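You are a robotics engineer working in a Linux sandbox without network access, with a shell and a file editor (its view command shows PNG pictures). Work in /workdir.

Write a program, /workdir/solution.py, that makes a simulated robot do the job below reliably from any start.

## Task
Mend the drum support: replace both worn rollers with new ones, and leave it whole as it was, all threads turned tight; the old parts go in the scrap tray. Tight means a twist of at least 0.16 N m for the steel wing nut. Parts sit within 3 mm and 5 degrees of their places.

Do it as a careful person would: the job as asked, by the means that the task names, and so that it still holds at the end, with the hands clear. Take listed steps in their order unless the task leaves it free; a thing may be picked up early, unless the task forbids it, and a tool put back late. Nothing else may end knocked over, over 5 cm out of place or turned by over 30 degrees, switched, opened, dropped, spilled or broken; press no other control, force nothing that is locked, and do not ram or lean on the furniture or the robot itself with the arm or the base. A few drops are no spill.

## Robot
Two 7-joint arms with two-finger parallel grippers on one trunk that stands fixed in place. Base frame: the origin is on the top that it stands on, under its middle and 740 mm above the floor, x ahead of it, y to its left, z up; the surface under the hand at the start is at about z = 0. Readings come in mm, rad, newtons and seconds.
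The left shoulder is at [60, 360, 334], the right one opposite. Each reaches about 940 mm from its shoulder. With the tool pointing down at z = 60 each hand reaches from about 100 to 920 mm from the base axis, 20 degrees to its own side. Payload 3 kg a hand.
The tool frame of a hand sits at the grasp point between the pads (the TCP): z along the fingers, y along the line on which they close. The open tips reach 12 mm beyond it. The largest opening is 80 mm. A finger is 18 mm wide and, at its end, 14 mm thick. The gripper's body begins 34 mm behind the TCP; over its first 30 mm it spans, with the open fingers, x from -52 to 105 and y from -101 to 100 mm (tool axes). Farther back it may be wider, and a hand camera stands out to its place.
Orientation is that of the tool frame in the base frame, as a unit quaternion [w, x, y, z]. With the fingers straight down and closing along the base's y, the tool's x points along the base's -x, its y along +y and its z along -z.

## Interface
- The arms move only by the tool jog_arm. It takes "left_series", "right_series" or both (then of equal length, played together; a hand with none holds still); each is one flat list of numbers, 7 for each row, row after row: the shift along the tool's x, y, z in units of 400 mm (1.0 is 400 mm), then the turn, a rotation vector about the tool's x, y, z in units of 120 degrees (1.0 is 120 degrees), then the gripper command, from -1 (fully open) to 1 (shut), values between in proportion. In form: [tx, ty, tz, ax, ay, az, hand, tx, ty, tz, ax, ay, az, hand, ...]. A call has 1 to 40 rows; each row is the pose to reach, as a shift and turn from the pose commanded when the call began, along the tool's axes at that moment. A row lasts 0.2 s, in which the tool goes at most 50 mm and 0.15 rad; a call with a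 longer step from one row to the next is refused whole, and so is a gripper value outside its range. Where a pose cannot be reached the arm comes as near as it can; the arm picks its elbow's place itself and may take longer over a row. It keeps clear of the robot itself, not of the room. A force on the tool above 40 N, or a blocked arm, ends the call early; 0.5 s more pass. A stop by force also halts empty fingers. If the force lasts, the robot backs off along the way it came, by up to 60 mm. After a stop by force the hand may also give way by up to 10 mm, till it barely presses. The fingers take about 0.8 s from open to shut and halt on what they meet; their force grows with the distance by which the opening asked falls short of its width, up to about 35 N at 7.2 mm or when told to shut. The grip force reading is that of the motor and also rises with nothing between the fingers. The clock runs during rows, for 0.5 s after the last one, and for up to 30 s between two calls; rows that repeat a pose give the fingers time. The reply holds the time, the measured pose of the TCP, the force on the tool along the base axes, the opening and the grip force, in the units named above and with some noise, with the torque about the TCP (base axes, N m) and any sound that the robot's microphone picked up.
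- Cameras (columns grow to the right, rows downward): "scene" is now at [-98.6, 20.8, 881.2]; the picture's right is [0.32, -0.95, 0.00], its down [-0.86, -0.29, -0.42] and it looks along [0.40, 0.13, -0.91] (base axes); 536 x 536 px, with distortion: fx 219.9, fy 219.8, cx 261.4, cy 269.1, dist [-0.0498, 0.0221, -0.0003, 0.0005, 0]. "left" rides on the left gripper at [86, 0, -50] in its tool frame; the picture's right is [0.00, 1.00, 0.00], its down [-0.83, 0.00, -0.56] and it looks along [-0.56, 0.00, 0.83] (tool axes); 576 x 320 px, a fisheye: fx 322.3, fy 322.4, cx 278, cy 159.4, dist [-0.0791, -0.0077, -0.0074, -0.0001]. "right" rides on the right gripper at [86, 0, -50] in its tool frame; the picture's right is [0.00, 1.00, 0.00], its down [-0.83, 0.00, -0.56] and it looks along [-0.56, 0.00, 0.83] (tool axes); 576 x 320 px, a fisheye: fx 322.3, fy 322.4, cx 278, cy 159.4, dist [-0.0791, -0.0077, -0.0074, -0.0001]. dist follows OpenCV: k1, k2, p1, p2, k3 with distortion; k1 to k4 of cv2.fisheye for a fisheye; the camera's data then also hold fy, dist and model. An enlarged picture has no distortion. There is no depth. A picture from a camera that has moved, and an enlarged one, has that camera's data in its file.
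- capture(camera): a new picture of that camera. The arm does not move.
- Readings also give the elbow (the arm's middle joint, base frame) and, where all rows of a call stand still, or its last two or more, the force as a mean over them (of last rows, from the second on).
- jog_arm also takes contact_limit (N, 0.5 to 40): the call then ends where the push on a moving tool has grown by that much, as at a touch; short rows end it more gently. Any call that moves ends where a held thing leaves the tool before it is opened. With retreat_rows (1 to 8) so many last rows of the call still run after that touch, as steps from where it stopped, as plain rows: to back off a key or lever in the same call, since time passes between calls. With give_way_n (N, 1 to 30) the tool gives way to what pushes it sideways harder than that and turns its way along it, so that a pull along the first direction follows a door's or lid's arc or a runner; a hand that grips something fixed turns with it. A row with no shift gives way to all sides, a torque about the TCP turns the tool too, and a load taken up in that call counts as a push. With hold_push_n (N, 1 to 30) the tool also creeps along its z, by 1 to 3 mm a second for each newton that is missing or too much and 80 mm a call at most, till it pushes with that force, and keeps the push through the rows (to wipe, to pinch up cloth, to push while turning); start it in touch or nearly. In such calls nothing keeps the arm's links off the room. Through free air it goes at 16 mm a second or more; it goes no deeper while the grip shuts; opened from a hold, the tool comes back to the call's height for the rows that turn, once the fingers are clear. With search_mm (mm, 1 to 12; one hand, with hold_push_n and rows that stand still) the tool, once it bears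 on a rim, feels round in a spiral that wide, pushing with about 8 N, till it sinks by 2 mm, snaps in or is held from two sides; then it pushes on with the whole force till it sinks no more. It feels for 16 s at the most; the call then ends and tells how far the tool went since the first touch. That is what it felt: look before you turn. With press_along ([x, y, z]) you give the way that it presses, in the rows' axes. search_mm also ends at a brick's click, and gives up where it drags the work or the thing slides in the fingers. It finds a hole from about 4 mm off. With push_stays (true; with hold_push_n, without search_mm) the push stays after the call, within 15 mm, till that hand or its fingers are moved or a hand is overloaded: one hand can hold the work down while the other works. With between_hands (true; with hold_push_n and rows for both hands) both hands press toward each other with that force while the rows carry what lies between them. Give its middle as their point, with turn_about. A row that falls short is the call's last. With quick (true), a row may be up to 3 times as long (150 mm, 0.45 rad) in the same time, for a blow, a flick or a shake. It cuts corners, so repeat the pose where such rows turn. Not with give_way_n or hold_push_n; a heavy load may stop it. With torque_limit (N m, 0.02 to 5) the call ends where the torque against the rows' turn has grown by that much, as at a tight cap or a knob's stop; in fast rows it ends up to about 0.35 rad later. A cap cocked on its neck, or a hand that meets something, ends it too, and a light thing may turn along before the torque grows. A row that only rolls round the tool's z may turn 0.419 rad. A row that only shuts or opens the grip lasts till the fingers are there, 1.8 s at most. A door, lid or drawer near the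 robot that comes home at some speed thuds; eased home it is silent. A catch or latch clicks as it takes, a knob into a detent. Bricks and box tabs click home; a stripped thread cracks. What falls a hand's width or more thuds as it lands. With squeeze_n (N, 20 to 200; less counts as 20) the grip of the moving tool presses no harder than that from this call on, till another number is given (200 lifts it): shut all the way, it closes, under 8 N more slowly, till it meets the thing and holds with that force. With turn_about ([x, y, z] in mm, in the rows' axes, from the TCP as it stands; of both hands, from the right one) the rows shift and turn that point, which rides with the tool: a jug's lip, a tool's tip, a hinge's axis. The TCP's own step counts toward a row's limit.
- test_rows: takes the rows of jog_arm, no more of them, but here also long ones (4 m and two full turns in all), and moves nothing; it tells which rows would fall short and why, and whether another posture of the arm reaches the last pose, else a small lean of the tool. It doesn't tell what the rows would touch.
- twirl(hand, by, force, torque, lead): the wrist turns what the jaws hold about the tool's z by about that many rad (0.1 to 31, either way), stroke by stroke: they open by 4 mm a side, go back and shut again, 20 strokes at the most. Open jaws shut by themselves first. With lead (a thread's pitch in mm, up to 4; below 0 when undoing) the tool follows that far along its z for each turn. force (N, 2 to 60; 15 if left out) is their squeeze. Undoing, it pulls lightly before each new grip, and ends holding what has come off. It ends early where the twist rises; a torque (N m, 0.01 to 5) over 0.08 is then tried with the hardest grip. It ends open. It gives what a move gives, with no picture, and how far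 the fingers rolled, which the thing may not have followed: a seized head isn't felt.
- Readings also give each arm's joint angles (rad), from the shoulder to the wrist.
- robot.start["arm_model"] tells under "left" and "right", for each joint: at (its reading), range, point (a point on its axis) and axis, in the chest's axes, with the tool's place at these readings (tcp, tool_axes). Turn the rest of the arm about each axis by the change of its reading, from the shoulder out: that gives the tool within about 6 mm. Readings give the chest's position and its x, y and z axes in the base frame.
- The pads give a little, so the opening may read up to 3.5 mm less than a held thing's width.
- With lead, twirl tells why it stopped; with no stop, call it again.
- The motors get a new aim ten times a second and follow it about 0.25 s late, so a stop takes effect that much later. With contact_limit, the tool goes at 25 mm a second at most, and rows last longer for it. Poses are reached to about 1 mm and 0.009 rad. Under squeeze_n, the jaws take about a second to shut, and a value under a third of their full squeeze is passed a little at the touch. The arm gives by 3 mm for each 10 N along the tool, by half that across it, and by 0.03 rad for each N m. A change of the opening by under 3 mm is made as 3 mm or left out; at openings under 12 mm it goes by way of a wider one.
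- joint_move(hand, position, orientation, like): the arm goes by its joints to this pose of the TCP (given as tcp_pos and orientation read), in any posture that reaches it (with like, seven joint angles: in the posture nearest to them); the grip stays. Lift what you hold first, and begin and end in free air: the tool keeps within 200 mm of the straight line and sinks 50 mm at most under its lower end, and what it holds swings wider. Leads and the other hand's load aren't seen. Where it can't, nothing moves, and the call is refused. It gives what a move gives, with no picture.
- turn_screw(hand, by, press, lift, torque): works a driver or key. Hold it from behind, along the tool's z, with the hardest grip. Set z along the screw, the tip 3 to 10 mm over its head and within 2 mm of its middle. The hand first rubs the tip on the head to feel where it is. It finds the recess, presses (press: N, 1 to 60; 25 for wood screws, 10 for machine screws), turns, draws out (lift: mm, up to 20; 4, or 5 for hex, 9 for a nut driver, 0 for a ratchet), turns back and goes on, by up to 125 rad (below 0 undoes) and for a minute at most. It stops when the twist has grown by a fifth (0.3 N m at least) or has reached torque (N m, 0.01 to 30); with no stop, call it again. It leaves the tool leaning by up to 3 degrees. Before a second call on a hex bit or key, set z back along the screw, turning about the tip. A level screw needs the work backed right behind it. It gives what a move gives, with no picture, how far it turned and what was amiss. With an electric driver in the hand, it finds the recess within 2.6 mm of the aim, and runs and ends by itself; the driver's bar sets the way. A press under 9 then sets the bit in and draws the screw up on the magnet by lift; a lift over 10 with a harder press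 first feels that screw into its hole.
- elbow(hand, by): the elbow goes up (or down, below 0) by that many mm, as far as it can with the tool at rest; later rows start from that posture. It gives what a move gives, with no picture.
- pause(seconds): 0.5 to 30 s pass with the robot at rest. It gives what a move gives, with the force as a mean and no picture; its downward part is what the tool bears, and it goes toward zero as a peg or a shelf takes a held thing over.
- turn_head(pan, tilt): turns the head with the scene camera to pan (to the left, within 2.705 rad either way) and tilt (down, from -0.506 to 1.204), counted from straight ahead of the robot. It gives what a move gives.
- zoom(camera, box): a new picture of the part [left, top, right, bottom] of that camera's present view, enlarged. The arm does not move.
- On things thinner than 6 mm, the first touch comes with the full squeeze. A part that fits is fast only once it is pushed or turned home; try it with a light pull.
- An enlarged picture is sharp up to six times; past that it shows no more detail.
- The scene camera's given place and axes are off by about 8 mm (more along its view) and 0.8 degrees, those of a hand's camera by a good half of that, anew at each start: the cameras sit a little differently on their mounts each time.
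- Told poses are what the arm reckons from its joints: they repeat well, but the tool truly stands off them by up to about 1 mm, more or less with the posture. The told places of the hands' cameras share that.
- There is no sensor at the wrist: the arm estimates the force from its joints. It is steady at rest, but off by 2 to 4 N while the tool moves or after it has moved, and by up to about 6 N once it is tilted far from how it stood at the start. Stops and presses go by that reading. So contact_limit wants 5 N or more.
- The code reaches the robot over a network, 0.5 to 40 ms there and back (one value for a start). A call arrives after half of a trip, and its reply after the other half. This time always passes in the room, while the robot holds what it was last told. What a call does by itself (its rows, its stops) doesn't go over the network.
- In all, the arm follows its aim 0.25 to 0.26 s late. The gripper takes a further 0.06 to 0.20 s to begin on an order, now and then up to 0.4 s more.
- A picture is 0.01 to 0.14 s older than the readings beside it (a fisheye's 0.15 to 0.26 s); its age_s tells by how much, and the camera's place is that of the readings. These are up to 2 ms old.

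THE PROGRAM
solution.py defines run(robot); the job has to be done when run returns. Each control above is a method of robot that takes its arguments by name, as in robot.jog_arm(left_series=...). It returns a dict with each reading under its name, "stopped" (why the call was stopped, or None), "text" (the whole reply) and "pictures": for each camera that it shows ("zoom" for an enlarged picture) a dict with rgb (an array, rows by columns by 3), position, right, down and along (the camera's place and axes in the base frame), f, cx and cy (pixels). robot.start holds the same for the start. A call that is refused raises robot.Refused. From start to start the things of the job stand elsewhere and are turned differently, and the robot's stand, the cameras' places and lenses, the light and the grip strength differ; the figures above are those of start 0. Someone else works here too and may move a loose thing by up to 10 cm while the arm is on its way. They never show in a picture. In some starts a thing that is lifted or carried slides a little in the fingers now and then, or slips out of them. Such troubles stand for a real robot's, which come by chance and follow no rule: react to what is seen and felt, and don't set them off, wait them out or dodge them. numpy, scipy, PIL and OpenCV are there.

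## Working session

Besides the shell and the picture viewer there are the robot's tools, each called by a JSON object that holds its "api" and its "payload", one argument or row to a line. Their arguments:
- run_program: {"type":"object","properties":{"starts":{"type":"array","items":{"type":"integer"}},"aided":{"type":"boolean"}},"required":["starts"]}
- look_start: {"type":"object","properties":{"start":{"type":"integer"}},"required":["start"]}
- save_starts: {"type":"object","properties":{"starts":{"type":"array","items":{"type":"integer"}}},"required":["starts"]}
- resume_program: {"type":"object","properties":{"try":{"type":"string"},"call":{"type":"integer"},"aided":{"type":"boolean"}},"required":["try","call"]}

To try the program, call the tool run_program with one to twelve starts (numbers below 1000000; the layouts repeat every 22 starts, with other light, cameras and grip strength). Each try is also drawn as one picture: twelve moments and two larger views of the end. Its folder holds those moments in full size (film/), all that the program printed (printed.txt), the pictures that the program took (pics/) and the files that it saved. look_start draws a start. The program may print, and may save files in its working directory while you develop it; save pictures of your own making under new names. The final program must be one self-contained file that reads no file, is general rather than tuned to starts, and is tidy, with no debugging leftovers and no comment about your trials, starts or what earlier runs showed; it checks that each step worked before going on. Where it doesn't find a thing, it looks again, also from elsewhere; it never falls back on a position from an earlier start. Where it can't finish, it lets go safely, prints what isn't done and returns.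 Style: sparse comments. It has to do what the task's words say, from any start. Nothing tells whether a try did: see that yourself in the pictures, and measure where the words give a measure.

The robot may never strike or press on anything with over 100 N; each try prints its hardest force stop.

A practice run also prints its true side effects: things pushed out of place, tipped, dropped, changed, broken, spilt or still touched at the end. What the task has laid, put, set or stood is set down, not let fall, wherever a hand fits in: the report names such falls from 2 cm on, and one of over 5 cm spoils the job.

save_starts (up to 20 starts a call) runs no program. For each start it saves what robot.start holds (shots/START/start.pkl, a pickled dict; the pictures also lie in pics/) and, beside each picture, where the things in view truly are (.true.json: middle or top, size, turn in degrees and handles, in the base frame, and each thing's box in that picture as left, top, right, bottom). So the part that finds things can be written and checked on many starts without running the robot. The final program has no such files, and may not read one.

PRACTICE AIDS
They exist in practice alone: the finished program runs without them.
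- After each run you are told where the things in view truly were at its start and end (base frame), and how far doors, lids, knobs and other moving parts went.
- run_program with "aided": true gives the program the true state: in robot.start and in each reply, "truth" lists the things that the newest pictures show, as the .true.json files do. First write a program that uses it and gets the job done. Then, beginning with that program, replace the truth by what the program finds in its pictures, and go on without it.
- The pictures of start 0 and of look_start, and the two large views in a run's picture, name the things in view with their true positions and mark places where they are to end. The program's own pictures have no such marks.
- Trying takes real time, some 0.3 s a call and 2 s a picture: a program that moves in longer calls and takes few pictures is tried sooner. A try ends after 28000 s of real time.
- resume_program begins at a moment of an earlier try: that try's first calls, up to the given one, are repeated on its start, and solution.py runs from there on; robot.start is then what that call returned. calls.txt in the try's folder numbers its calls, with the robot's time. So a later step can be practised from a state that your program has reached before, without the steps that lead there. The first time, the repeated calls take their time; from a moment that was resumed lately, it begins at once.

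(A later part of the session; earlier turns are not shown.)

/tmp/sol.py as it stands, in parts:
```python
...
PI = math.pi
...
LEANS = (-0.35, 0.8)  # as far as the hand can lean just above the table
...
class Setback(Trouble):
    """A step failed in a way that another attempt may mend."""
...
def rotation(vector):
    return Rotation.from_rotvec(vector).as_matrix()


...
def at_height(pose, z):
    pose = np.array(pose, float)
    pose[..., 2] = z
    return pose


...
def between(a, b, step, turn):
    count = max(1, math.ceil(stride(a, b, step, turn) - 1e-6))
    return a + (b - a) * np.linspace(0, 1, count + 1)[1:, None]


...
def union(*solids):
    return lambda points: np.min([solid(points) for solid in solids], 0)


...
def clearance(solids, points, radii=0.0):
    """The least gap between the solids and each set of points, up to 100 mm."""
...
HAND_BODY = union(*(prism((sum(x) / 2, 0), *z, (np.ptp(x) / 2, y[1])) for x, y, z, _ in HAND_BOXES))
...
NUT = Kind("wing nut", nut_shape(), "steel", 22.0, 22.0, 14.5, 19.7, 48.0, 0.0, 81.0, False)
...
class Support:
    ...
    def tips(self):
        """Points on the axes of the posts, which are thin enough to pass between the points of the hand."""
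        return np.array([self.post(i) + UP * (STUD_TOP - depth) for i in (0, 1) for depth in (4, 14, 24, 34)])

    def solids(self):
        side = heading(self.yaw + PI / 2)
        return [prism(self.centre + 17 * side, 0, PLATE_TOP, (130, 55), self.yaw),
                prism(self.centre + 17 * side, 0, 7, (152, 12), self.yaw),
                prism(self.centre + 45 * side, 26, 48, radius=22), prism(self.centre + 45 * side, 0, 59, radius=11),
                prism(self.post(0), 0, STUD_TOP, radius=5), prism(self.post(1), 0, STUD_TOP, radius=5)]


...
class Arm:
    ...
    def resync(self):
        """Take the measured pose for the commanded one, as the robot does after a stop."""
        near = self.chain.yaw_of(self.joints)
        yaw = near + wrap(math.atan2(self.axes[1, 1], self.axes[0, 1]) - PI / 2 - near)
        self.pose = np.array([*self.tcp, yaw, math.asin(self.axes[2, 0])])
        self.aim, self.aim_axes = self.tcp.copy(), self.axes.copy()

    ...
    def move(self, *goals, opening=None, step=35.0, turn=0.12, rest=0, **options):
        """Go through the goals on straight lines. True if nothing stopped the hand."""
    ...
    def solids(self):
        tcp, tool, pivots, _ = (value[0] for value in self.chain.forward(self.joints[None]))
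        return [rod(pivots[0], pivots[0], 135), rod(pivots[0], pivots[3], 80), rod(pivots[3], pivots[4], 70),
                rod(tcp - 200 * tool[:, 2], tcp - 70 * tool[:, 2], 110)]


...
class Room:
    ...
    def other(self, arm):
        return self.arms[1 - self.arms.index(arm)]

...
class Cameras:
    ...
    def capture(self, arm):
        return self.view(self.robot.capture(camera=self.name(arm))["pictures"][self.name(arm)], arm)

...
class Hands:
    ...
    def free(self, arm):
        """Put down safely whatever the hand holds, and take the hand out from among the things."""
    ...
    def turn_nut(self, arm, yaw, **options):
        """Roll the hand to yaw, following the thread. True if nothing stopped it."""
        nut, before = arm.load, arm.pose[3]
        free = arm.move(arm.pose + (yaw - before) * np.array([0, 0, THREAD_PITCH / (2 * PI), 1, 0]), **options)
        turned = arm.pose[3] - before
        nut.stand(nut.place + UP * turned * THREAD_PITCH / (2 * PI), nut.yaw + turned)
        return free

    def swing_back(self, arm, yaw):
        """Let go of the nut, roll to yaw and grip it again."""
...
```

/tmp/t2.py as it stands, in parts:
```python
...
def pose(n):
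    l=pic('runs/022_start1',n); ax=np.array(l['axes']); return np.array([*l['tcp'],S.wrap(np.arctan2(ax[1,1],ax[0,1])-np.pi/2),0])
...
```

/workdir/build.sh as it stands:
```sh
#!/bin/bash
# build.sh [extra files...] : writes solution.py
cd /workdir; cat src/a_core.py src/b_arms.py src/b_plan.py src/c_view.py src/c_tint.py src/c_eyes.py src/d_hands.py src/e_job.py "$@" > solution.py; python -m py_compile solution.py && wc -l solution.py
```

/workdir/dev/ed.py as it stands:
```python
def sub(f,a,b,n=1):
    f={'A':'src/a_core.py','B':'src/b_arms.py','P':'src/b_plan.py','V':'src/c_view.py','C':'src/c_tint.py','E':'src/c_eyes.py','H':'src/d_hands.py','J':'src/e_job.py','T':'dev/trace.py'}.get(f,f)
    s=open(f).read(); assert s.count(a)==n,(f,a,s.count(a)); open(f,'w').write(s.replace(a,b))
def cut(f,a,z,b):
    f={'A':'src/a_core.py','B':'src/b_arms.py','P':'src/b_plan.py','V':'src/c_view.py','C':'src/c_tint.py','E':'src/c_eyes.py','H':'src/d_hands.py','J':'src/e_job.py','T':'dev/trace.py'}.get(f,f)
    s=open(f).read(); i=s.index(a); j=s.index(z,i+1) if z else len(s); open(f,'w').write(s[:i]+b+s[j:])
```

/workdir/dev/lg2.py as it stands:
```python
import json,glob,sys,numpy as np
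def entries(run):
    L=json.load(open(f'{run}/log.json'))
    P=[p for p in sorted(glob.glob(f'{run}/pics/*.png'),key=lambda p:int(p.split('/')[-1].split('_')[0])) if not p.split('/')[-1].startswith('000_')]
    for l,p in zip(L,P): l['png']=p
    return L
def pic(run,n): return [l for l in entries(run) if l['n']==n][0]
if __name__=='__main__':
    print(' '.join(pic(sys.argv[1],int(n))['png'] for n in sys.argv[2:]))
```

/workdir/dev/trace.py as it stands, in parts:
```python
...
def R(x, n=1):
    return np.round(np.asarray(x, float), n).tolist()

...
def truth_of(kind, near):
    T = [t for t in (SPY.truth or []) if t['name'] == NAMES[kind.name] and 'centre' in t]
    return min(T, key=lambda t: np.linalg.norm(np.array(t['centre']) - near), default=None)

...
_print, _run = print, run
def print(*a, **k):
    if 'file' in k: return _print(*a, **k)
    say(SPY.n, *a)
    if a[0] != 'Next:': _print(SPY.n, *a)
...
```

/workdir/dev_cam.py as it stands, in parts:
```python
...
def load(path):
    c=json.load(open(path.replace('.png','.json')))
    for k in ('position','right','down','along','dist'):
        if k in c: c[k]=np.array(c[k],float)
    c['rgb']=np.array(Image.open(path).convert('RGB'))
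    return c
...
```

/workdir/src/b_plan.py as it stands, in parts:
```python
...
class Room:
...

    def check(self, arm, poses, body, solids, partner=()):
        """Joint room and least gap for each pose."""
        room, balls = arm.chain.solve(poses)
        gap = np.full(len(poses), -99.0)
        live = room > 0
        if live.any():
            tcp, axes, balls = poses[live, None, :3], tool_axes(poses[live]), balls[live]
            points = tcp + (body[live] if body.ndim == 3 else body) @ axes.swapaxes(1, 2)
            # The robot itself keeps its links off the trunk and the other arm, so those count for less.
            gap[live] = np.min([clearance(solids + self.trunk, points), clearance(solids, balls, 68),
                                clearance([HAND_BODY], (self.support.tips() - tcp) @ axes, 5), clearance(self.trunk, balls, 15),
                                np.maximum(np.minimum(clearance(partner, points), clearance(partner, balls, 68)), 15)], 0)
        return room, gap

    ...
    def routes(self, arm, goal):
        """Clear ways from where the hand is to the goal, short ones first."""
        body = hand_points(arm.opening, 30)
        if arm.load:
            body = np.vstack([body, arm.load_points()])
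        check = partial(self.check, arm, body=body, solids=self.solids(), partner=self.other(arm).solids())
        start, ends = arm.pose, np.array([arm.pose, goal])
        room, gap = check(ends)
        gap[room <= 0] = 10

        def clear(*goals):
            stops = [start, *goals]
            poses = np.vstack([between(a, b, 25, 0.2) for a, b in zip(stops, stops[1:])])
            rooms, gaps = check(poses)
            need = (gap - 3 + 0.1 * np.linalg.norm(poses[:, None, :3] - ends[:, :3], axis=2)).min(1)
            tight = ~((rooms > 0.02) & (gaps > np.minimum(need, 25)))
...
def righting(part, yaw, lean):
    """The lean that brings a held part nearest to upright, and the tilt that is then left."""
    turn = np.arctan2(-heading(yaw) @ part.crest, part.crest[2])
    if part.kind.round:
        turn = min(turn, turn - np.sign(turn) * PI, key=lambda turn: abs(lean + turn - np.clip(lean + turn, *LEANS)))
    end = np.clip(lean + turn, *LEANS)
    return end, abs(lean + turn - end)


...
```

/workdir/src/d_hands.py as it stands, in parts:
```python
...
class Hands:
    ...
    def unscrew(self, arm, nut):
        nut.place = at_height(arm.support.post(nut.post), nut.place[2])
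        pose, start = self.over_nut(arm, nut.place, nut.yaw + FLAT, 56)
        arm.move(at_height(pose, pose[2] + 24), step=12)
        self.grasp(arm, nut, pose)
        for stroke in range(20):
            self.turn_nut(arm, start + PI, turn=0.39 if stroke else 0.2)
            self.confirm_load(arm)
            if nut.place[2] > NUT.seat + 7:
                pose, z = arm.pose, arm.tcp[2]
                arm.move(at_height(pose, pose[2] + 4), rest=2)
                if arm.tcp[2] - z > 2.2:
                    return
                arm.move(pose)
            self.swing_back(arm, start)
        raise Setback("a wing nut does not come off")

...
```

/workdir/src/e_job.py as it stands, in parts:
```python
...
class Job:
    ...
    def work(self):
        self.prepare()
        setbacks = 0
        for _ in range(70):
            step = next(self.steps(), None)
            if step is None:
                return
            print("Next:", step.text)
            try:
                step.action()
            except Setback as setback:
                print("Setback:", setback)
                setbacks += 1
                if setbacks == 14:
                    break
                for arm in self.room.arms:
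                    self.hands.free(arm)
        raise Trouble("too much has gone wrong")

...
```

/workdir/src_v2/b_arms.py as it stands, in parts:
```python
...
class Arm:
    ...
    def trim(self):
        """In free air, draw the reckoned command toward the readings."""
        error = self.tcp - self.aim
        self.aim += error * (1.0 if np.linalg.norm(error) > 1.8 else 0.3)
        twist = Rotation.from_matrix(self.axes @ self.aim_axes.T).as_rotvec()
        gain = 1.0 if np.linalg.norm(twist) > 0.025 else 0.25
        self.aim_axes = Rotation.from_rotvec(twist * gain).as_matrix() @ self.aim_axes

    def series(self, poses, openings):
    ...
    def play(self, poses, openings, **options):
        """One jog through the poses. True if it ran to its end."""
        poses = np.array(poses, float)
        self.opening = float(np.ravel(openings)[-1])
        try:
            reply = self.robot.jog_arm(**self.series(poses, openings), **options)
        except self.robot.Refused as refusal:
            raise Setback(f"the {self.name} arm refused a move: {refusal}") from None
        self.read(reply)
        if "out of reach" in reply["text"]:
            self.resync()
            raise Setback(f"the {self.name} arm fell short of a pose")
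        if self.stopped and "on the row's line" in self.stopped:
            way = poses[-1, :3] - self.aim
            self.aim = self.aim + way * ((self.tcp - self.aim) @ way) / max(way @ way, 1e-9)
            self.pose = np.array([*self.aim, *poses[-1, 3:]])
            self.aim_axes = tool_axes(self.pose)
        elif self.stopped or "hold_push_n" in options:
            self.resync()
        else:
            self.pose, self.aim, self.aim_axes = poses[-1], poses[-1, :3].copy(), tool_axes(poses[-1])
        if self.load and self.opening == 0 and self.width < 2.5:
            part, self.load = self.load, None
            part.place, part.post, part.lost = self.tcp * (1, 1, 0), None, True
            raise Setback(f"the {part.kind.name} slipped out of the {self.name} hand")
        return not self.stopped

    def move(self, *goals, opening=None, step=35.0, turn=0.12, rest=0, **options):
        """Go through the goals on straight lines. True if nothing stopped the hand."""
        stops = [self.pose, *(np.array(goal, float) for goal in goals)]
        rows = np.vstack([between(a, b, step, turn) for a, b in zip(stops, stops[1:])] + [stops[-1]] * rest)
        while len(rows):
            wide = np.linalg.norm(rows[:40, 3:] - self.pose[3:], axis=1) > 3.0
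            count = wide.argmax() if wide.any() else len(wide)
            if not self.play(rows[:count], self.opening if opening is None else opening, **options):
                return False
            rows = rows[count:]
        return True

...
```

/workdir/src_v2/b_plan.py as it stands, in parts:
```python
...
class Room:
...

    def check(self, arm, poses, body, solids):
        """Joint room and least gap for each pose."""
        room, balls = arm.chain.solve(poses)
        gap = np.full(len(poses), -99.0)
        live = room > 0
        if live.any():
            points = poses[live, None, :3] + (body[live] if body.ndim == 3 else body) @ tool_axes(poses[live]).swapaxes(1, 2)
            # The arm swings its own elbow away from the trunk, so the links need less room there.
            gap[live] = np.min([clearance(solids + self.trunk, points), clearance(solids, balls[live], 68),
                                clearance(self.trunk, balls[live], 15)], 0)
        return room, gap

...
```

{"api": "resume_program", "payload": {
  "try": "028_start16",
  "call": 219,
  "aided": true
}}

```text
start 16: the program ran to its end; ended at 392 s after 3 calls; force stops 0; side effects: none; picture: runs/030_start16/film.png
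truly, at the start (base frame, mm): new roller middle [234.0, -21.0, 15.0], turned 103.0 degrees; spacer sleeve middle [407.0, 244.0, 67.0], turned -135.0 degrees; new roller middle [131.0, 102.0, 15.0], turned -25.0 degrees; spacer sleeve middle [279.0, 117.0, 67.0], turned -135.0 degrees; tie bar middle [343.0, 180.0, 86.0], turned -135.0 degrees; idler pulley middle [375.0, 148.0, 37.0], turned -135.0 degrees; steel wing nut middle [407.0, 244.0, 92.0], turned -135.0 degrees; steel wing nut middle [279.0, 117.0, 92.0], turned -135.0 degrees; pulley clip middle [375.0, 148.0, 52.0], turned -135.0 degrees; worn roller middle [407.0, 244.0, 43.0], turned -135.0 degrees; worn roller middle [279.0, 117.0, 43.0], turned -135.0 degrees; drum scrap top [483.0, 476.0, 4.0], turned -167.0 degrees; drum support leaflet middle [619.0, 40.0, 133.0], turned -129.0 degrees; scrap tray middle [483.0, 476.0, 18.0], turned -167.0 degrees
truly, at the end (base frame, mm): new roller middle [234.0, -21.0, 15.0], turned 103.0 degrees; spacer sleeve middle [407.0, 244.0, 67.0], turned -135.0 degrees; new roller middle [131.0, 102.0, 15.0], turned -25.0 degrees; spacer sleeve middle [279.0, 117.0, 67.0], turned -135.0 degrees; tie bar middle [343.0, 180.0, 86.0], turned -135.0 degrees; idler pulley middle [375.0, 148.0, 37.0], turned -135.0 degrees; steel wing nut middle [520.0, 337.0, 11.0], turned -122.0 degrees; steel wing nut middle [279.0, 117.0, 101.0], turned -68.0 degrees; pulley clip middle [375.0, 148.0, 52.0], turned -135.0 degrees; worn roller middle [407.0, 244.0, 43.0], turned -135.0 degrees; worn roller middle [279.0, 117.0, 43.0], turned -135.0 degrees; drum scrap top [483.0, 476.0, 4.0], turned -167.0 degrees; drum support leaflet middle [619.0, 40.0, 133.0], turned -129.0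 degrees; scrap tray middle [483.0, 476.0, 18.0], turned -167.0 degrees
start [324.0, 113.6, 200.8] [-0.003, 1.0, -0.027, -0.002] [1.17, -0.37, -0.46, 2.81, -0.26, 0.69, -2.26] 79.6 [0.4, 0.7, 1.7] [0.02, 0.08, 0.01] None | clock: 390.2 / left_tcp_pos: [324.0, 113.6, 200.8] / left_orientation: [-0.003, 1.0, -0.027, -0.002] / left_force: [0.4, 0.7, 1.7] / left_mean force: [0.44, 0.85, 1.7] / left_wrist_torque: [0.02, 0.08, 0.01] / left_gripper_width: 79.6 / left_grip_force: 0.1 / left_joint angles: [1.169, -0.372, -0.459, 2.81, -0.258,
[{'name': 'steel wing nut', 'centre': [520.0, 337.0, 11.0], 'size': [43.0, 22.0, 22.0], 'yaw': -122.0, 'tilt': 0, 'foot_top_z': [0.0, 22.0]}, {'name': 'steel wing nut', 'centre': [279.0, 117.0, 101.0], 'size': [43.0, 22.0, 22.0], 'yaw': -68.0, 'tilt': 0, 'foot_top_z': [90.0, 112.0]}]
elbow [324.0, 113.7, 200.7] [-0.003, 1.0, -0.027, -0.002] [1.17, -0.37, -0.46, 2.81, -0.26, 0.69, -2.26] 79.6 [0.3, 0.8, 1.9] [0.01, 0.08, 0.01] None | clock: 391.0 / left_tcp_pos: [324.0, 113.7, 200.7] / left_orientation: [-0.003, 1.0, -0.027, -0.002] / left_force: [0.3, 0.8, 1.9] / left_wrist_torque: [0.01, 0.08, 0.01] / left_gripper_width: 79.6 / left_grip_force: 0.0 / left_joint angles: [1.169, -0.372, -0.459, 2.81, -0.258, 0.693, -2.257] / left_elbow: [76.1, 
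elbow [324.0, 113.7, 200.7] [-0.003, 1.0, -0.027, -0.002] [1.17, -0.37, -0.46, 2.81, -0.26, 0.69, -2.26] 79.6 [0.3, 0.8, 1.8] [0.01, 0.07, 0.01] None | clock: 391.8 / left_tcp_pos: [324.0, 113.7, 200.7] / left_orientation: [-0.003, 1.0, -0.027, -0.002] / left_force: [0.3, 0.8, 1.8] / left_wrist_torque: [0.01, 0.07, 0.01] / left_gripper_width: 79.6 / left_grip_force: 0.0 / left_joint angles: [1.169, -0.372, -0.459, 2.81, -0.258, 0.693, -2.257] / left_elbow: [76.1,
```

```bash
cd /workdir && cat > dev/e15.py <<'E'
def experiment(robot):
    arm = Arm(robot, 'left'); arm.opening = 0
    def show(tag):
        r = robot.capture(camera='left'); t = truth_of(NUT, arm.tcp); r = robot.pause(seconds=0.5)
        _print(tag, R(r['left_tcp_pos']), round(math.degrees(math.atan2(arm.axes[1, 1], arm.axes[0, 1]))), r['left_gripper_width'], R(r['left_force']), R(r['left_wrist_torque'],2), arm.stopped, t['centre'], t['yaw'], t['tilt'])
    show('start')
    p = arm.pose.copy()
    arm.move(p + (0, 0, 4, 0, 0), rest=2); show('lift')
    arm.move(p + (0, 0, 8, 0, 0), rest=2); show('lift')
    arm.move(p + (0, 0, 8, 0.1, 0), rest=2); show('lift+turn')
    arm.move(p + (0, 0, 8, 0.3, 0), rest=2, torque_limit=0.8); show('lift+turn')
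    arm.move(p + (0, 0, 8, 0.6, 0), rest=2, torque_limit=0.8); show('lift+turn')
    arm.move(p + (0, 0, 3, -0.6, 0), rest=2, torque_limit=0.8); show('lift+turn back')
    arm.move(p + (0, 0, 3, 0.6, 0), rest=2, torque_limit=0.8); show('lift+turn')
    arm.move(p + (0, 0, 8, 0.6, 0), rest=2); show('lift')
E
./build.sh dev/trace.py dev/e15.py; sed -n '/^220 Next/,/^351 Next/p' runs/028_start13/trace.txt | grep -v examine | cut -c1-200; python - <<'E'
import json
for l in json.load(open('runs/028_start16/log.json')):
    if l['n'] in (197,205,220): print([t for t in l['truth'] if 'nut' in t['name']])
E
```

```text
2172 solution.py
220 Next: find the wing nut
  inspect 241 True [486.5, 24.8, 8.6] tilt 127 err [0.5, -0.2, 0.6] true tilt 127 post None
241 Next: stand the wing nut on the table
  closed 246 left [481.69, 27.05, 16.58, -0.44, -0.35] 41.6
  lower 254 0.4
  inspect 270 True [214.4, -82.1, 8.5] tilt 127 err [0.4, -1.1, 0.5] true tilt 127 post None
270 Next: stand the wing nut on the table
  closed 276 left [209.4, -85.58, 16.88, -2.53, 0.8] 41.7
  lower 283 0.7
  inspect 297 True [202.7, -91.9, 8.2] tilt 128 err [0.7, -0.9, 0.2] true tilt 127 post None
297 Next: stand the wing nut on the table
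  closed 303 left [198.18, -96.0, 16.82, -2.4, 0.8] 41.7
  lower 310 0.9
  inspect 324 True [202.7, -93.0, 8.4] tilt 127 err [0.7, -1.0, 0.4] true tilt 127 post None
324 Next: stand the wing nut on the table
  closed 330 left [198.27, -97.2, 16.82, -2.38, 0.8] 41.7
  lower 337 1.2
  inspect 351 True [201.9, -92.6, 8.3] tilt 128 err [-0.1, -0.6, 0.3] true tilt 127 post None
351 Next: stand the wing nut on the table
[{'name': 'steel wing nut', 'centre': [520.0, 337.0, 11.0], 'size': [43.0, 22.0, 22.0], 'yaw': -122.0, 'tilt': 0, 'foot_top_z': [0.0, 22.0]}, {'name': 'steel wing nut', 'centre': [279.0, 117.0, 101.0], 'size': [43.0, 22.0, 22.0], 'yaw': -69.0, 'tilt': 0, 'foot_top_z': [90.0, 112.0]}]
[{'name': 'steel wing nut', 'centre': [520.0, 337.0, 11.0], 'size': [43.0, 22.0, 22.0], 'yaw': -122.0, 'tilt': 0, 'foot_top_z': [0.0, 22.0]}, {'name': 'steel wing nut', 'centre': [279.0, 117.0, 101.0], 'size': [43.0, 22.0, 22.0], 'yaw': -69.0, 'tilt': 0, 'foot_top_z': [90.0, 112.0]}]
[{'name': 'steel wing nut', 'centre': [520.0, 337.0, 11.0], 'size': [43.0, 22.0, 22.0], 'yaw': -122.0, 'tilt': 0, 'foot_top_z': [0.0, 22.0]}, {'name': 'steel wing nut', 'centre': [279.0, 117.0, 101.0], 'size': [43.0, 22.0, 22.0], 'yaw': -68.0, 'tilt': 0, 'foot_top_z': [90.0, 112.0]}]
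```

{"api": "resume_program", "payload": {
  "try": "028_start16",
  "call": 211,
  "aided": true
}}

```text
start 16: the program ran to its end; ended at 400 s after 26 calls; force stops 0; side effects: drum nut is still touched; picture: runs/031_start16/film.png
truly, at the start (base frame, mm): new roller middle [234.0, -21.0, 15.0], turned 103.0 degrees; spacer sleeve middle [407.0, 244.0, 67.0], turned -135.0 degrees; new roller middle [131.0, 102.0, 15.0], turned -25.0 degrees; spacer sleeve middle [279.0, 117.0, 67.0], turned -135.0 degrees; tie bar middle [343.0, 180.0, 86.0], turned -135.0 degrees; idler pulley middle [375.0, 148.0, 37.0], turned -135.0 degrees; steel wing nut middle [407.0, 244.0, 92.0], turned -135.0 degrees; steel wing nut middle [279.0, 117.0, 92.0], turned -135.0 degrees; pulley clip middle [375.0, 148.0, 52.0], turned -135.0 degrees; worn roller middle [407.0, 244.0, 43.0], turned -135.0 degrees; worn roller middle [279.0, 117.0, 43.0], turned -135.0 degrees; drum scrap top [483.0, 476.0, 4.0], turned -167.0 degrees; drum support leaflet middle [619.0, 40.0, 133.0], turned -129.0 degrees; scrap tray middle [483.0, 476.0, 18.0], turned -167.0 degrees
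truly, at the end (base frame, mm): new roller middle [234.0, -21.0, 15.0], turned 103.0 degrees; spacer sleeve middle [407.0, 244.0, 67.0], turned -135.0 degrees; new roller middle [131.0, 102.0, 15.0], turned -25.0 degrees; spacer sleeve middle [279.0, 117.0, 67.0], turned -135.0 degrees; tie bar middle [343.0, 180.0, 86.0], turned -135.0 degrees; idler pulley middle [375.0, 148.0, 37.0], turned -135.0 degrees; steel wing nut middle [520.0, 337.0, 11.0], turned -122.0 degrees; steel wing nut middle [280.0, 117.0, 109.0], turned -35.0 degrees; pulley clip middle [375.0, 148.0, 52.0], turned -135.0 degrees; worn roller middle [407.0, 244.0, 43.0], turned -135.0 degrees; worn roller middle [279.0, 117.0, 43.0], turned -135.0 degrees; drum scrap top [483.0, 476.0, 4.0], turned -167.0 degrees; drum support leaflet middle [619.0, 40.0, 133.0], turned -129.0 degrees; scrap tray middle [483.0, 476.0, 18.0], turned -167.0 degrees
start [278.9, 117.2, 105.2] 43 19.6 [-2.9, -0.7, 0.4] [-0.2, 0.09, 0.07] None [279.0, 117.0, 101.0] -69.0 0
lift [279.0, 117.8, 108.8] 43 19.6 [-2.6, -0.9, -1.3] [-0.18, 0.04, -0.01] None [280.0, 117.0, 105.0] -69.0 0
lift [280.2, 118.1, 113.2] 43 19.6 [0.4, 0.2, 0.2] [-0.07, 0.17, -0.12] None [280.0, 118.0, 109.0] -69.0 0
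lift+turn [280.2, 118.1, 113.0] 49 19.6 [-0.2, 0.9, 0.0] [-0.1, -0.01, 0.05] None [280.0, 118.0, 109.0] -63.0 0
lift+turn [280.2, 118.1, 112.7] 60 19.6 [-0.5, 0.8, -1.3] [-0.08, 0.01, -0.02] None [280.0, 118.0, 109.0] -52.0 0
lift+turn [280.1, 118.1, 112.9] 77 19.6 [-0.2, 0.4, -0.7] [0.01, 0.0, -0.02] None [280.0, 118.0, 109.0] -35.0 0
lift+turn back [279.4, 117.5, 107.5] 9 19.6 [0.2, 0.3, 0.3] [-0.07, 0.02, 0.22] None [280.0, 117.0, 104.0] -104.0 0
lift+turn [279.4, 117.4, 107.3] 77 19.6 [0.2, 0.8, -0.1] [-0.09, 0.15, 0.1] None [280.0, 117.0, 104.0] -35.0 0
lift [279.4, 117.7, 112.9] 77 19.6 [-0.1, 0.7, -1.3] [-0.16, 0.07, 0.01] None [280.0, 117.0, 109.0] -35.0 0
```

```bash
cd /workdir && PYTHONPATH=dev python - <<'E'
from ed import *
sub('P','''    def check(self, arm, poses, body, solids, partner=()):''','''    def check(self, arm, poses, body, solids):''')
sub('P','''            # The robot itself keeps its links off the trunk and the other arm, so those count for less.
            gap[live] = np.min([clearance(solids + self.trunk, points), clearance(solids, balls, 68),
                                clearance([HAND_BODY], (self.support.tips() - tcp) @ axes, 5), clearance(self.trunk, balls, 15),
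                                np.maximum(np.minimum(clearance(partner, points), clearance(partner, balls, 68)), 15)], 0)
''','''            gap[live] = np.min([clearance(solids + self.trunk, points), clearance(solids, balls, 68),
                                clearance([HAND_BODY], (self.support.tips() - tcp) @ axes, 5), clearance(self.trunk, balls, 15)], 0)
''')
sub('P','''        check = partial(self.check, arm, body=body, solids=self.solids(), partner=self.other(arm).solids())
        start, ends = arm.pose, np.array([arm.pose, goal])
''','''        start, ends, partner = arm.pose, np.array([arm.pose, goal]), union(*self.other(arm).solids())
        # The robot itself keeps the arms apart, so a way need only be about as far from the other as its ends are.
        slack = max(0, 45 - self.check(arm, ends, body, [partner])[1].min())
        check = partial(self.check, arm, body=body, solids=[*self.solids(), lambda points: partner(points) + slack])
''')
sub('B','''        """In free air, draw the reckoned command toward the readings."""
        error = self.tcp - self.aim
        self.aim += error * (1.0 if np.linalg.norm(error) > 1.8 else 0.3)
        twist = Rotation.from_matrix(self.axes @ self.aim_axes.T).as_rotvec()
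        gain = 1.0 if np.linalg.norm(twist) > 0.025 else 0.25
        self.aim_axes = Rotation.from_rotvec(twist * gain).as_matrix() @ self.aim_axes
''','''        """In free air, draw the reckoned command toward the readings."""
        error, twist = self.tcp - self.aim, Rotation.from_matrix(self.axes @ self.aim_axes.T).as_rotvec()
        if np.linalg.norm(error) > 1.8 or np.linalg.norm(twist) > 0.025:
            return self.resync()
        self.aim, self.aim_axes = self.aim + 0.3 * error, rotation(0.25 * twist) @ self.aim_axes
''')
sub('B','''        except self.robot.Refused as refusal:
            raise''','''        except self.robot.Refused as refusal:
            self.resync()
            raise''')
sub('B','''        rows = np.vstack([between(a, b, step, turn) for a, b in zip(stops, stops[1:])] + [stops[-1]] * rest)
        while''','''        straighten = [self.pose] * int(abs(self.aim_axes[2, 1]) > 0.02)
        rows = np.vstack(straighten + [between(a, b, step, turn) for a, b in zip(stops, stops[1:])] + [stops[-1]] * rest)
        while''')
cut('H','        for stroke in range(20):','        raise Setback("a wing nut does not come off")','''        for stroke in range(20):
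            if nut.place[2] > NUT.seat + 7:
                pose, z = arm.pose, arm.tcp[2]
                arm.move(at_height(pose, pose[2] + 4), rest=2)
                if arm.tcp[2] - z > 2.2:
                    return
                arm.move(pose)
            if stroke:
                self.swing_back(arm, start)
            self.turn_nut(arm, start + PI, turn=0.39 if stroke else 0.2, torque_limit=1.2)
''')
sub('P','''    end = np.clip(lean + turn, *LEANS)
''','''    elif part.kind is NUT and abs(turn) > 1.85:
        turn -= np.sign(turn) * PI / 2  # too far for one go: first onto the side of its hub
    end = np.clip(lean + turn, *LEANS)
''')
sub('J','''                for arm in self.room.arms:
                    self.hands.free(arm)
        raise''','''                for arm in self.room.arms * 2:
                    with suppress(Setback):
                        self.hands.free(arm)
        raise''')
E
./build.sh; tail -12 runs/028_start17/trace.txt | cut -c1-160; python dev/lg2.py runs/028_start17 $(python - <<'E'
import json
print(*[l['n'] for l in json.load(open('runs/028_start17/log.json'))][-6:])
E
)
```

```text
2077 solution.py
427 Setback: the sleeve slipped out of the left hand
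427 Next: find the sleeve
  examine 438 3 [472.0, 256.0, 10.0] credit 1.1 [475.0, 257.0, 8.0] tilt 2
  examine 438 3 [488.0, 256.0, 10.0] credit 1.1 [475.0, 257.0, 8.0] tilt 2
  examine 438 3 [472.0, 272.0, 10.0] credit 1.1 [475.0, 257.0, 8.0] tilt 2
  examine 438 3 [468.0, 247.0, 28.0] credit 0.75 [471.0, 258.0, 13.0] tilt 11
  examine 438 3 [477.0, 240.0, 10.0] credit 1.1 [475.0, 257.0, 8.0] tilt 2
  examine 448 3 [475.0, 257.0, 8.0] credit 1.79 [476.0, 258.0, 9.0] tilt 0
  inspect 448 True [475.7, 257.6, 9.0] tilt 0 err [-0.3, 0.6, 0.0] true tilt 0 post None
448 Next: fit the sleeve
448 Stopped: no hand can get at the sleeve.
448 Not done: fit the sleeve; fit the tie bar; fit the wing nut; fit the wing nut; check the work
runs/028_start17/pics/480_left.png runs/028_start17/pics/484_left.png runs/028_start17/pics/487_left.png runs/028_start17/pics/491_zoom.png runs/028_start17/pics/495_zoom.png runs/028_start17/pics/498_zoom.png
```

View /workdir/runs/028_start17/film.png

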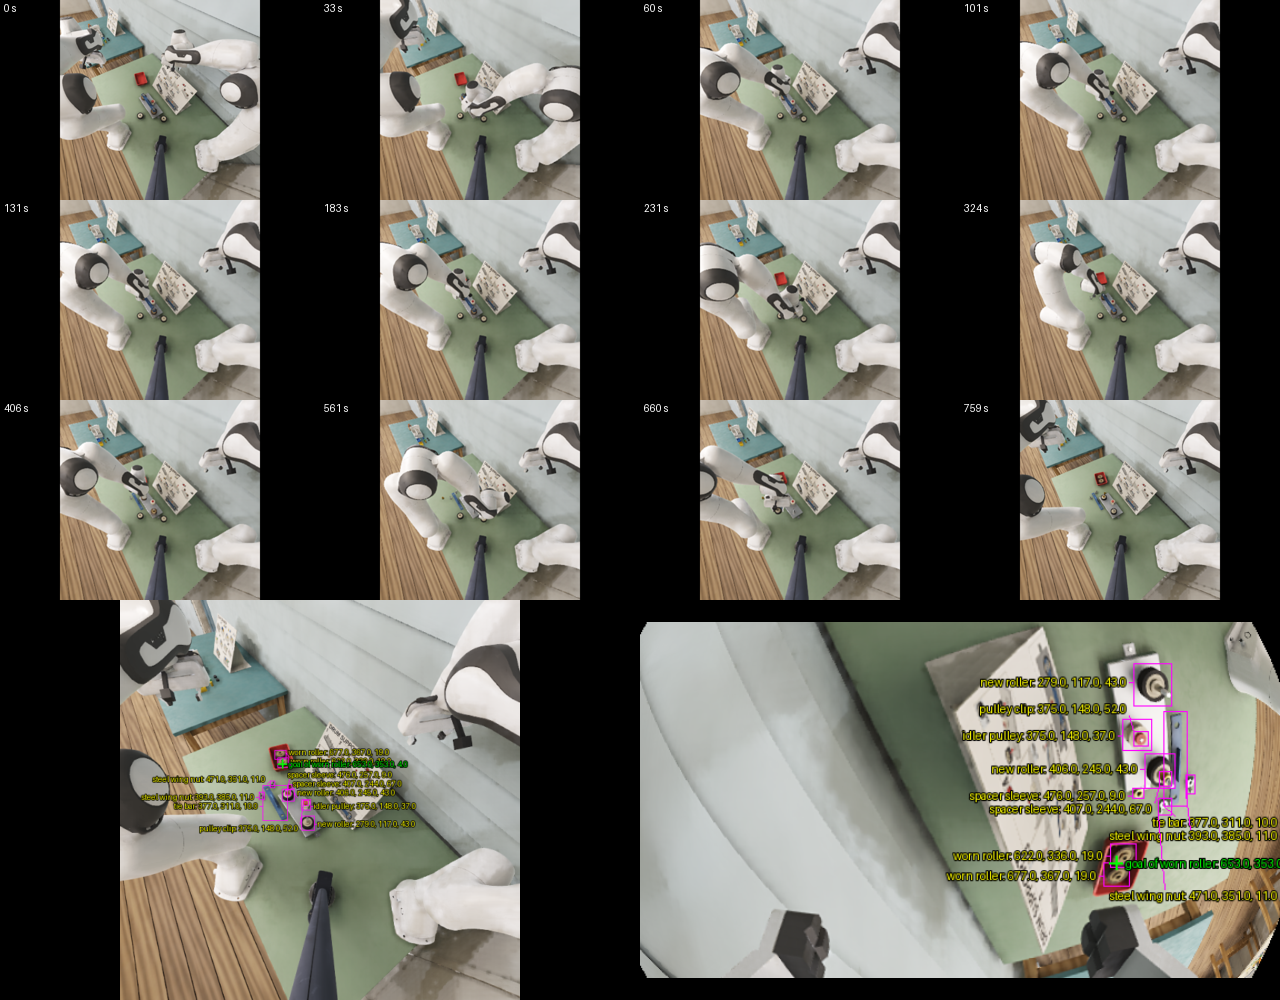

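```bash
cd /workdir && cat tools_layouts.py | head -30; python - <<'E'
import json,numpy as np
for n in range(22):
    T=json.load(open(f'shots/{n}/pics/000_scene.true.json'))['things']
    g=lambda name:[(t.get('centre') or t.get('top'))[:2]+[t['yaw']] for t in T if t['name']==name]
    print(n,'bar',g('tie bar'),'idler',[x[:2] for x in g('idler pulley')],'tray',g('drum scrap'),'leaf',g('drum support leaflet'),'new',[x[:2] for x in g('new roller')])
E
sed -n '/def table_top/,/^def /p' src/c_tint.py
```

```text
import json,pickle,numpy as np
for s in range(22):
    t=json.load(open(f'shots/{s}/pics/000_scene.true.json'))['things']
    d=pickle.load(open(f'shots/{s}/start.pkl','rb'))
    print('---',s,'L',d['left_tcp_pos'],'R',d['right_tcp_pos'],'head',d['head pan, tilt'],'chest',d['chest position'],'cam',d['pictures']['scene']['position'], d['pictures']['scene']['rgb'].shape, d['pictures']['scene']['f'],d['pictures']['left']['f'])
    for x in sorted(t,key=lambda x:x['name']):
        print('   ',x['name'],x.get('centre',x.get('top')),x['size'],x['yaw'],x.get('foot_top_z'))
0 bar [[343.0, 180.0, -135.0]] idler [[375.0, 148.0]] tray [[457.0, 442.0, -140.0]] leaf [[583.0, 77.0, -117.0]] new [[149.0, 72.0], [124.0, -123.0]]
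1 bar [[343.0, 180.0, -135.0]] idler [[375.0, 148.0]] tray [[654.0, 355.0, -140.0]] leaf [[570.0, 6.0, -138.0]] new [[268.0, 304.0], [254.0, -62.0]]
2 bar [[343.0, 180.0, -135.0]] idler [[375.0, 148.0]] tray [[557.0, 375.0, -122.0]] leaf [[586.0, 54.0, -134.0]] new [[284.0, -68.0], [156.0, -51.0]]
3 bar [[343.0, 180.0, -135.0]] idler [[375.0, 148.0]] tray [[593.0, 438.0, -139.0]] leaf [[591.0, -35.0, -135.0]] new [[438.0, 52.0], [231.0, -90.0]]
4 bar [[378.0, 216.0, -135.0]] idler [[410.0, 184.0]] tray [[498.0, 437.0, -102.0]] leaf [[530.0, -35.0, -139.0]] new [[189.0, 201.0], [172.0, 4.0]]
5 bar [[343.0, 180.0, -135.0]] idler [[375.0, 148.0]] tray [[583.0, 432.0, -129.0]] leaf [[543.0, -1.0, -133.0]] new [[171.0, 253.0], [134.0, -14.0]]
6 bar [[378.0, 216.0, -135.0]] idler [[410.0, 184.0]] tray [[504.0, 491.0, -138.0]] leaf [[674.0, 110.0, -129.0]] new [[264.0, 42.0], [215.0, 218.0]]
7 bar [[343.0, 180.0, -135.0]] idler [[375.0, 148.0]] tray [[595.0, 331.0, -133.0]] leaf [[601.0, 19.0, -123.0]] new [[185.0, -38.0], [133.0, 59.0]]
8 bar [[343.0, 180.0, -135.0]] idler [[375.0, 148.0]] tray [[533.0, 409.0, -170.0]] leaf [[519.0, -18.0, -152.0]] new [[166.0, -109.0], [144.0, 132.0]]
9 bar [[343.0, 180.0, -135.0]] idler [[375.0, 148.0]] tray [[423.0, 441.0, -114.0]] leaf [[580.0, 63.0, -122.0]] new [[161.0, 80.0], [137.0, -27.0]]
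10 bar [[343.0, 180.0, -135.0]] idler [[375.0, 148.0]] tray [[438.0, 424.0, -135.0]] leaf [[611.0, -7.0, -127.0]] new [[376.0, 27.0], [103.0, 143.0]]
11 bar [[343.0, 180.0, -135.0]] idler [[375.0, 148.0]] tray [[493.0, 426.0, -155.0]] leaf [[535.0, -70.0, -137.0]] new [[358.0, -3.0], [177.0, -35.0]]
12 bar [[385.0, -223.0, -45.0]] idler [[417.0, -191.0]] tray [[129.0, -141.0, -76.0]] leaf [[600.0, 2.0, -46.0]] new [[616.0, -498.0], [462.0, -113.0]]
13 bar [[343.0, 180.0, -135.0]] idler [[375.0, 148.0]] tray [[471.0, 416.0, -142.0]] leaf [[628.0, -4.0, -129.0]] new [[342.0, -96.0], [154.0, 195.0]]
14 bar [[315.0, 270.0, -90.0]] idler [[360.0, 270.0]] tray [[437.0, 561.0, -81.0]] leaf [[609.0, 195.0, -97.0]] new [[173.0, 204.0], [405.0, -191.0]]
15 bar [[343.0, 180.0, -135.0]] idler [[375.0, 148.0]] tray [[578.0, 401.0, -126.0]] leaf [[582.0, 46.0, -119.0]] new [[147.0, 19.0], [187.0, 236.0]]
16 bar [[343.0, 180.0, -135.0]] idler [[375.0, 148.0]] tray [[483.0, 476.0, -167.0]] leaf [[619.0, 40.0, -129.0]] new [[234.0, -21.0], [131.0, 102.0]]
17 bar [[343.0, 180.0, -135.0]] idler [[375.0, 148.0]] tray [[652.0, 353.0, -151.0]] leaf [[519.0, -9.0, -135.0]] new [[224.0, 232.0], [238.0, 18.0]]
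18 bar [[343.0, 180.0, -135.0]] idler [[375.0, 148.0]] tray [[527.0, 429.0, -99.0]] leaf [[594.0, 62.0, -122.0]] new [[163.0, 191.0], [164.0, -25.0]]
19 bar [[343.0, 180.0, -135.0]] idler [[375.0, 148.0]] tray [[598.0, 429.0, -141.0]] leaf [[632.0, 41.0, -119.0]] new [[145.0, 79.0], [270.0, -87.0]]
20 bar [[343.0, 180.0, -135.0]] idler [[375.0, 148.0]] tray [[439.0, 451.0, -153.0]] leaf [[578.0, 65.0, -133.0]] new [[96.0, 69.0], [90.0, -61.0]]
21 bar [[385.0, -223.0, -45.0]] idler [[417.0, -191.0]] tray [[200.0, -1.0, -9.0]] leaf [[669.0, -113.0, -55.0]] new [[308.0, -332.0], [615.0, -396.0]]
def table_top(views):
    """Rows of x, y, bare radius and distance from the table's edge, for places on the table."""
    xs, ys = np.arange(-200, 900, 4.0), np.arange(-800, 800, 4.0)
    plane = grid(xs, ys, [0]).reshape(len(xs), len(ys), 3)
    bare = (cv2.GaussianBlur(tint_at(views, "table", plane), (0, 0), 1) > 0.5).astype(np.uint8)
    count, labels, sizes, _ = cv2.connectedComponentsWithStats(cv2.morphologyEx(bare, cv2.MORPH_OPEN, np.ones((5, 5))))
    if count < 2:
        raise Trouble("the table is not to be seen")
    bare = (labels == 1 + sizes[1:, 4].argmax()).astype(np.uint8)
    hull = cv2.fillConvexPoly(np.zeros_like(bare), cv2.convexHull(cv2.findNonZero(bare)), 1)
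    hull[[0, -1]] = hull[:, [0, -1]] = 0
    rooms = [4 * cv2.distanceTransform(mask, cv2.DIST_L2, 5) for mask in (bare, hull)]
    ground = np.dstack([plane[..., :2], *rooms])[::4, ::4].reshape(-1, 4)
    return ground[ground[:, 3] > 0]


def evidence(view, kind, known):
```

```bash
cd /workdir && cat src/c_tint.py
```

```text
# ---------------------------------------------------------------- finding things by their colours

# Bounds on log red/green, log blue/green and log green, each counted from the table's own.
TINTS = dict(table=[(-0.1, 0.075), (-0.12, 0.11), (-9, 9)], brown=[(0.19, 0.48), (-0.25, 0.09), (-1.3, 0.45)],
             brass=[(0.03, 0.6), (-9, -0.3), (-9, 9)], black=[(0.03, 0.3), (0.0, 0.4), (-9, -0.65)],
             cream=[(0.08, 0.24), (0.02, 0.2), (0.0, 9)], blue=[(-9, 0.03), (0.3, 9), (-9, 9)],
             red=[(0.5, 9), (-9, 9), (-9, 9)], steel=[(0.03, 0.22), (0.09, 0.33), (-0.9, 9)],
             paper=[(0.06, 0.26), (0.05, 0.3), (-0.25, 9)])


def chroma(rgb):
    red, green, blue = np.moveaxis(np.log(cv2.GaussianBlur(rgb.astype(np.float32), (0, 0), 0.8) + 4), -1, 0)
    return np.dstack([red - green, blue - green, green])


def table_colour(rgb, share=0.02):
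    """The chroma of the green table top, if it fills that share of the picture."""
    colours = chroma(rgb).reshape(-1, 3)
    green = ((colours > (-0.4, -9, 3.5)) & (colours < (-0.02, -0.1, 9))).all(1)
    return np.median(colours[green], 0) if green.mean() > share else None


def tint(view, name):
    """From 0 to 1, how much each pixel has that tint; with a leading minus, how much it lacks it."""
    if name not in view.cache:
        if name[0] == "-":
            view.cache[name] = 1 - tint(view, name[1:])
        else:
            colours, (low, high) = chroma(view.rgb) - view.table, np.transpose(TINTS[name])
            margin = (np.minimum(colours - low, high - colours) / (0.05, 0.06, 0.2)).min(-1)
            view.cache[name] = np.clip(0.5 + margin, 0, 1).astype(np.float32)
    return view.cache[name]


def tint_at(views, name, points):
    return np.max([sample(tint(view, name), view.project(points)) for view in views], 0)


def rate(views, swatches, places, yaws):
    """How well swatches, each a tint and its points, fit at each of the places with each of the yaws."""
    turns = spin(yaws).swapaxes(1, 2)
    return np.mean([tint_at(views, name, places[:, None, None] + points @ turns).mean(-1) for name, points in swatches], 0)


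def locate(views, swatches, places, yaws):
    """The best fit of the swatches near any of the places and yaws: score, place and yaw."""
    yaws = np.array(yaws, float)
    if len(places) > 1500:
        places = places[np.argsort(-rate(views, swatches[:1], places, yaws[:1])[:, 0])[:1500]]
    for pitch in (4, 2, 1, 0):
        scores = rate(views, swatches, places, yaws)
        weights = np.exp((scores - scores.max()) / 0.004) if pitch < 2 else scores == scores.max()
        i, j = np.unravel_index(scores.argmax(), scores.shape)
        weights = weights * (flat_distance(places, places[i]) < 15)[:, None] * (np.abs(yaws - yaws[j]) < 0.2)
        place, yaw = np.average(places, 0, weights.sum(1)), np.average(yaws, 0, weights.sum(0))
        places = place + grid(span(3, 1), span(3, 1), [0]) * pitch
        yaws = yaw + span(3 if len(yaws) > 1 else 0, 1) * pitch * 0.008
    return scores.max(), place, yaw


def ring(radius, z, count=12):
    return heading(np.arange(count) * 2 * PI / count) * radius + UP * z


def outline(x, y, z):
    return np.vstack([grid(np.linspace(-x, x, 9)[1:-1], [-y, y], [z]), grid([-x, x], np.linspace(-y, y, 7)[1:-1], [z])])


SUPPORT_SWATCHES = [
    ("blue", grid([-6, 6], [0], [88])), ("blue", grid(np.linspace(-70, 70, 8), [-8, 8], [81])),
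    ("-blue", grid(np.linspace(-70, 70, 8), [-21, 21], [81])), ("red", ring(6, 56, 4) + (0, 45, 0)),
    ("brown", np.vstack([ring(22, 50)[[2, 3, 4, 8, 9, 10]] + (x, 0, 0) for x in (-HALF_SPAN, HALF_SPAN)])),
    ("-table", outline(124, 49, PLATE_TOP) + (0, 17, 0)), ("table", outline(138, 63, 10) + (0, 17, 0))]
TRAY_SWATCHES = [("red", ring(25, 20, 6)), ("red", outline(83, 53, Tray.RIM)), ("-red", outline(93, 63, Tray.RIM))]
ROLLER_SWATCHES = [("black", ring(25, 22)), ("cream", ring(11, 29)), ("table", ring(40, 15))]
LEAFLET_SWATCHES = [
    ("-table", ring(5, 5, 3)), ("paper", on_sheet(np.linspace(-190, 190, 9), [6])),
    ("paper", on_sheet([-203, 203], np.linspace(15, 285, 6))), ("table", on_sheet(np.linspace(-190, 190, 9), [0]) - (0, 10, 0)),
    ("table", on_sheet([-222, 222], np.linspace(0, 120, 5))), ("paper", on_sheet(np.linspace(-150, 150, 4), [60, 130, 200, 280]))]


def table_top(views):
    """Rows of x, y, bare radius and distance from the table's edge, for places on the table."""
    xs, ys = np.arange(-200, 900, 4.0), np.arange(-800, 800, 4.0)
    plane = grid(xs, ys, [0]).reshape(len(xs), len(ys), 3)
    bare = (cv2.GaussianBlur(tint_at(views, "table", plane), (0, 0), 1) > 0.5).astype(np.uint8)
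    count, labels, sizes, _ = cv2.connectedComponentsWithStats(cv2.morphologyEx(bare, cv2.MORPH_OPEN, np.ones((5, 5))))
    if count < 2:
        raise Trouble("the table is not to be seen")
    bare = (labels == 1 + sizes[1:, 4].argmax()).astype(np.uint8)
    hull = cv2.fillConvexPoly(np.zeros_like(bare), cv2.convexHull(cv2.findNonZero(bare)), 1)
    hull[[0, -1]] = hull[:, [0, -1]] = 0
    rooms = [4 * cv2.distanceTransform(mask, cv2.DIST_L2, 5) for mask in (bare, hull)]
    ground = np.dstack([plane[..., :2], *rooms])[::4, ::4].reshape(-1, 4)
    return ground[ground[:, 3] > 0]


def evidence(view, kind, known):
    """Where the picture has the tint of that kind, leaving out the known things, each given by its points."""
    image = tint(view, kind.tint).copy()
    if kind.tint == "steel":
        xx, xy, yy = np.moveaxis(cv2.GaussianBlur(view.gradients(0.7), (0, 0), 4), -1, 0)
        corners = np.sqrt(np.maximum((xx + yy) / 2 - np.hypot((xx - yy) / 2, xy), 0))
        image *= corners / (corners + 0.05)
    for points in known:
        if ((points - view.position) @ view.axes[:, 2]).min() > 20:
            hull = cv2.convexHull(view.project(points).clip(-2000, 2000).round().astype(np.int32))
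            cv2.fillConvexPoly(image, hull, 0)
            cv2.polylines(image, [hull], True, 0, 4)
    return image


def tinted(views, kind, axes, place, solids):
    """The share of a part in that pose that shows the tint of its kind."""
    points = place + kind.shape.core() @ axes.T
    values = np.concatenate([sample(tint(view, kind.tint), view.project(points))[view.shows(points, solids)] for view in views])
    return values.sum() / (len(values) + 1)


def suspects(views, kind, places, known, solids):
    """Of the places, those where the views show something of that kind's tint; likeliest first."""
    size = 2.5 if kind.lean else 1.0
    probes = np.vstack([np.eye(3), -np.eye(3), np.zeros(3)]) * (4, 4, 3) * size
    votes = np.array([sample(evidence(view, kind, known), view.project(places[:, None] + probes)).mean(1) for view in views])
    total, found = votes.sum(0), []
    while len(found) < 60 and total.max() > 0.1:
        i = total.argmax()
        total[np.linalg.norm(places - places[i], axis=1) < 14 * size] = 0
        seen = np.array([view.shows(places[i, None], solids, start=14)[0] for view in views])
        found.append((np.sqrt(votes[seen, i]).sum() / (seen.sum() + 0.7) + 0.1 * (places[i, 2] < 24), i))
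    return [(score, places[i]) for score, i in sorted(found, reverse=True) if score > 0.3]


def lie_of_bar(views, start, known):
    """The middle, yaw and pitch of the line near start along which the views show the tie bar's blue."""
    images = [cv2.GaussianBlur(evidence(view, BAR, known), (0, 0), 5 * view.scale(start)) - 0.3 for view in views]
    random = np.random.default_rng(0)
    best, spread = np.array([*start, 0, 0]), np.array([60, 60, 25, 2, 0.3])
    for _ in range(14):
        guesses = best + spread * random.normal(size=(4000, 5))
        along = heading(guesses[:, 3]) * np.cos(guesses[:, 4:]) + UP * np.sin(guesses[:, 4:])
        points = guesses[:, None, :3] + along[:, None] * np.linspace(-108, 108, 19)[:, None]
        scores = sum(sample(image, view.project(points)) for view, image in zip(views, images)).sum(1)
        guesses = guesses[np.argsort(np.maximum(-points[..., 2].min(1), 0) - scores)[:40]]
        best, misses = guesses[0], guesses - guesses[0]
        misses[:, 3] = wrap(misses[:, 3], PI)
        spread = 1.3 * np.sqrt((misses ** 2).mean(0))
    return best[:3], best[3], best[4]
```

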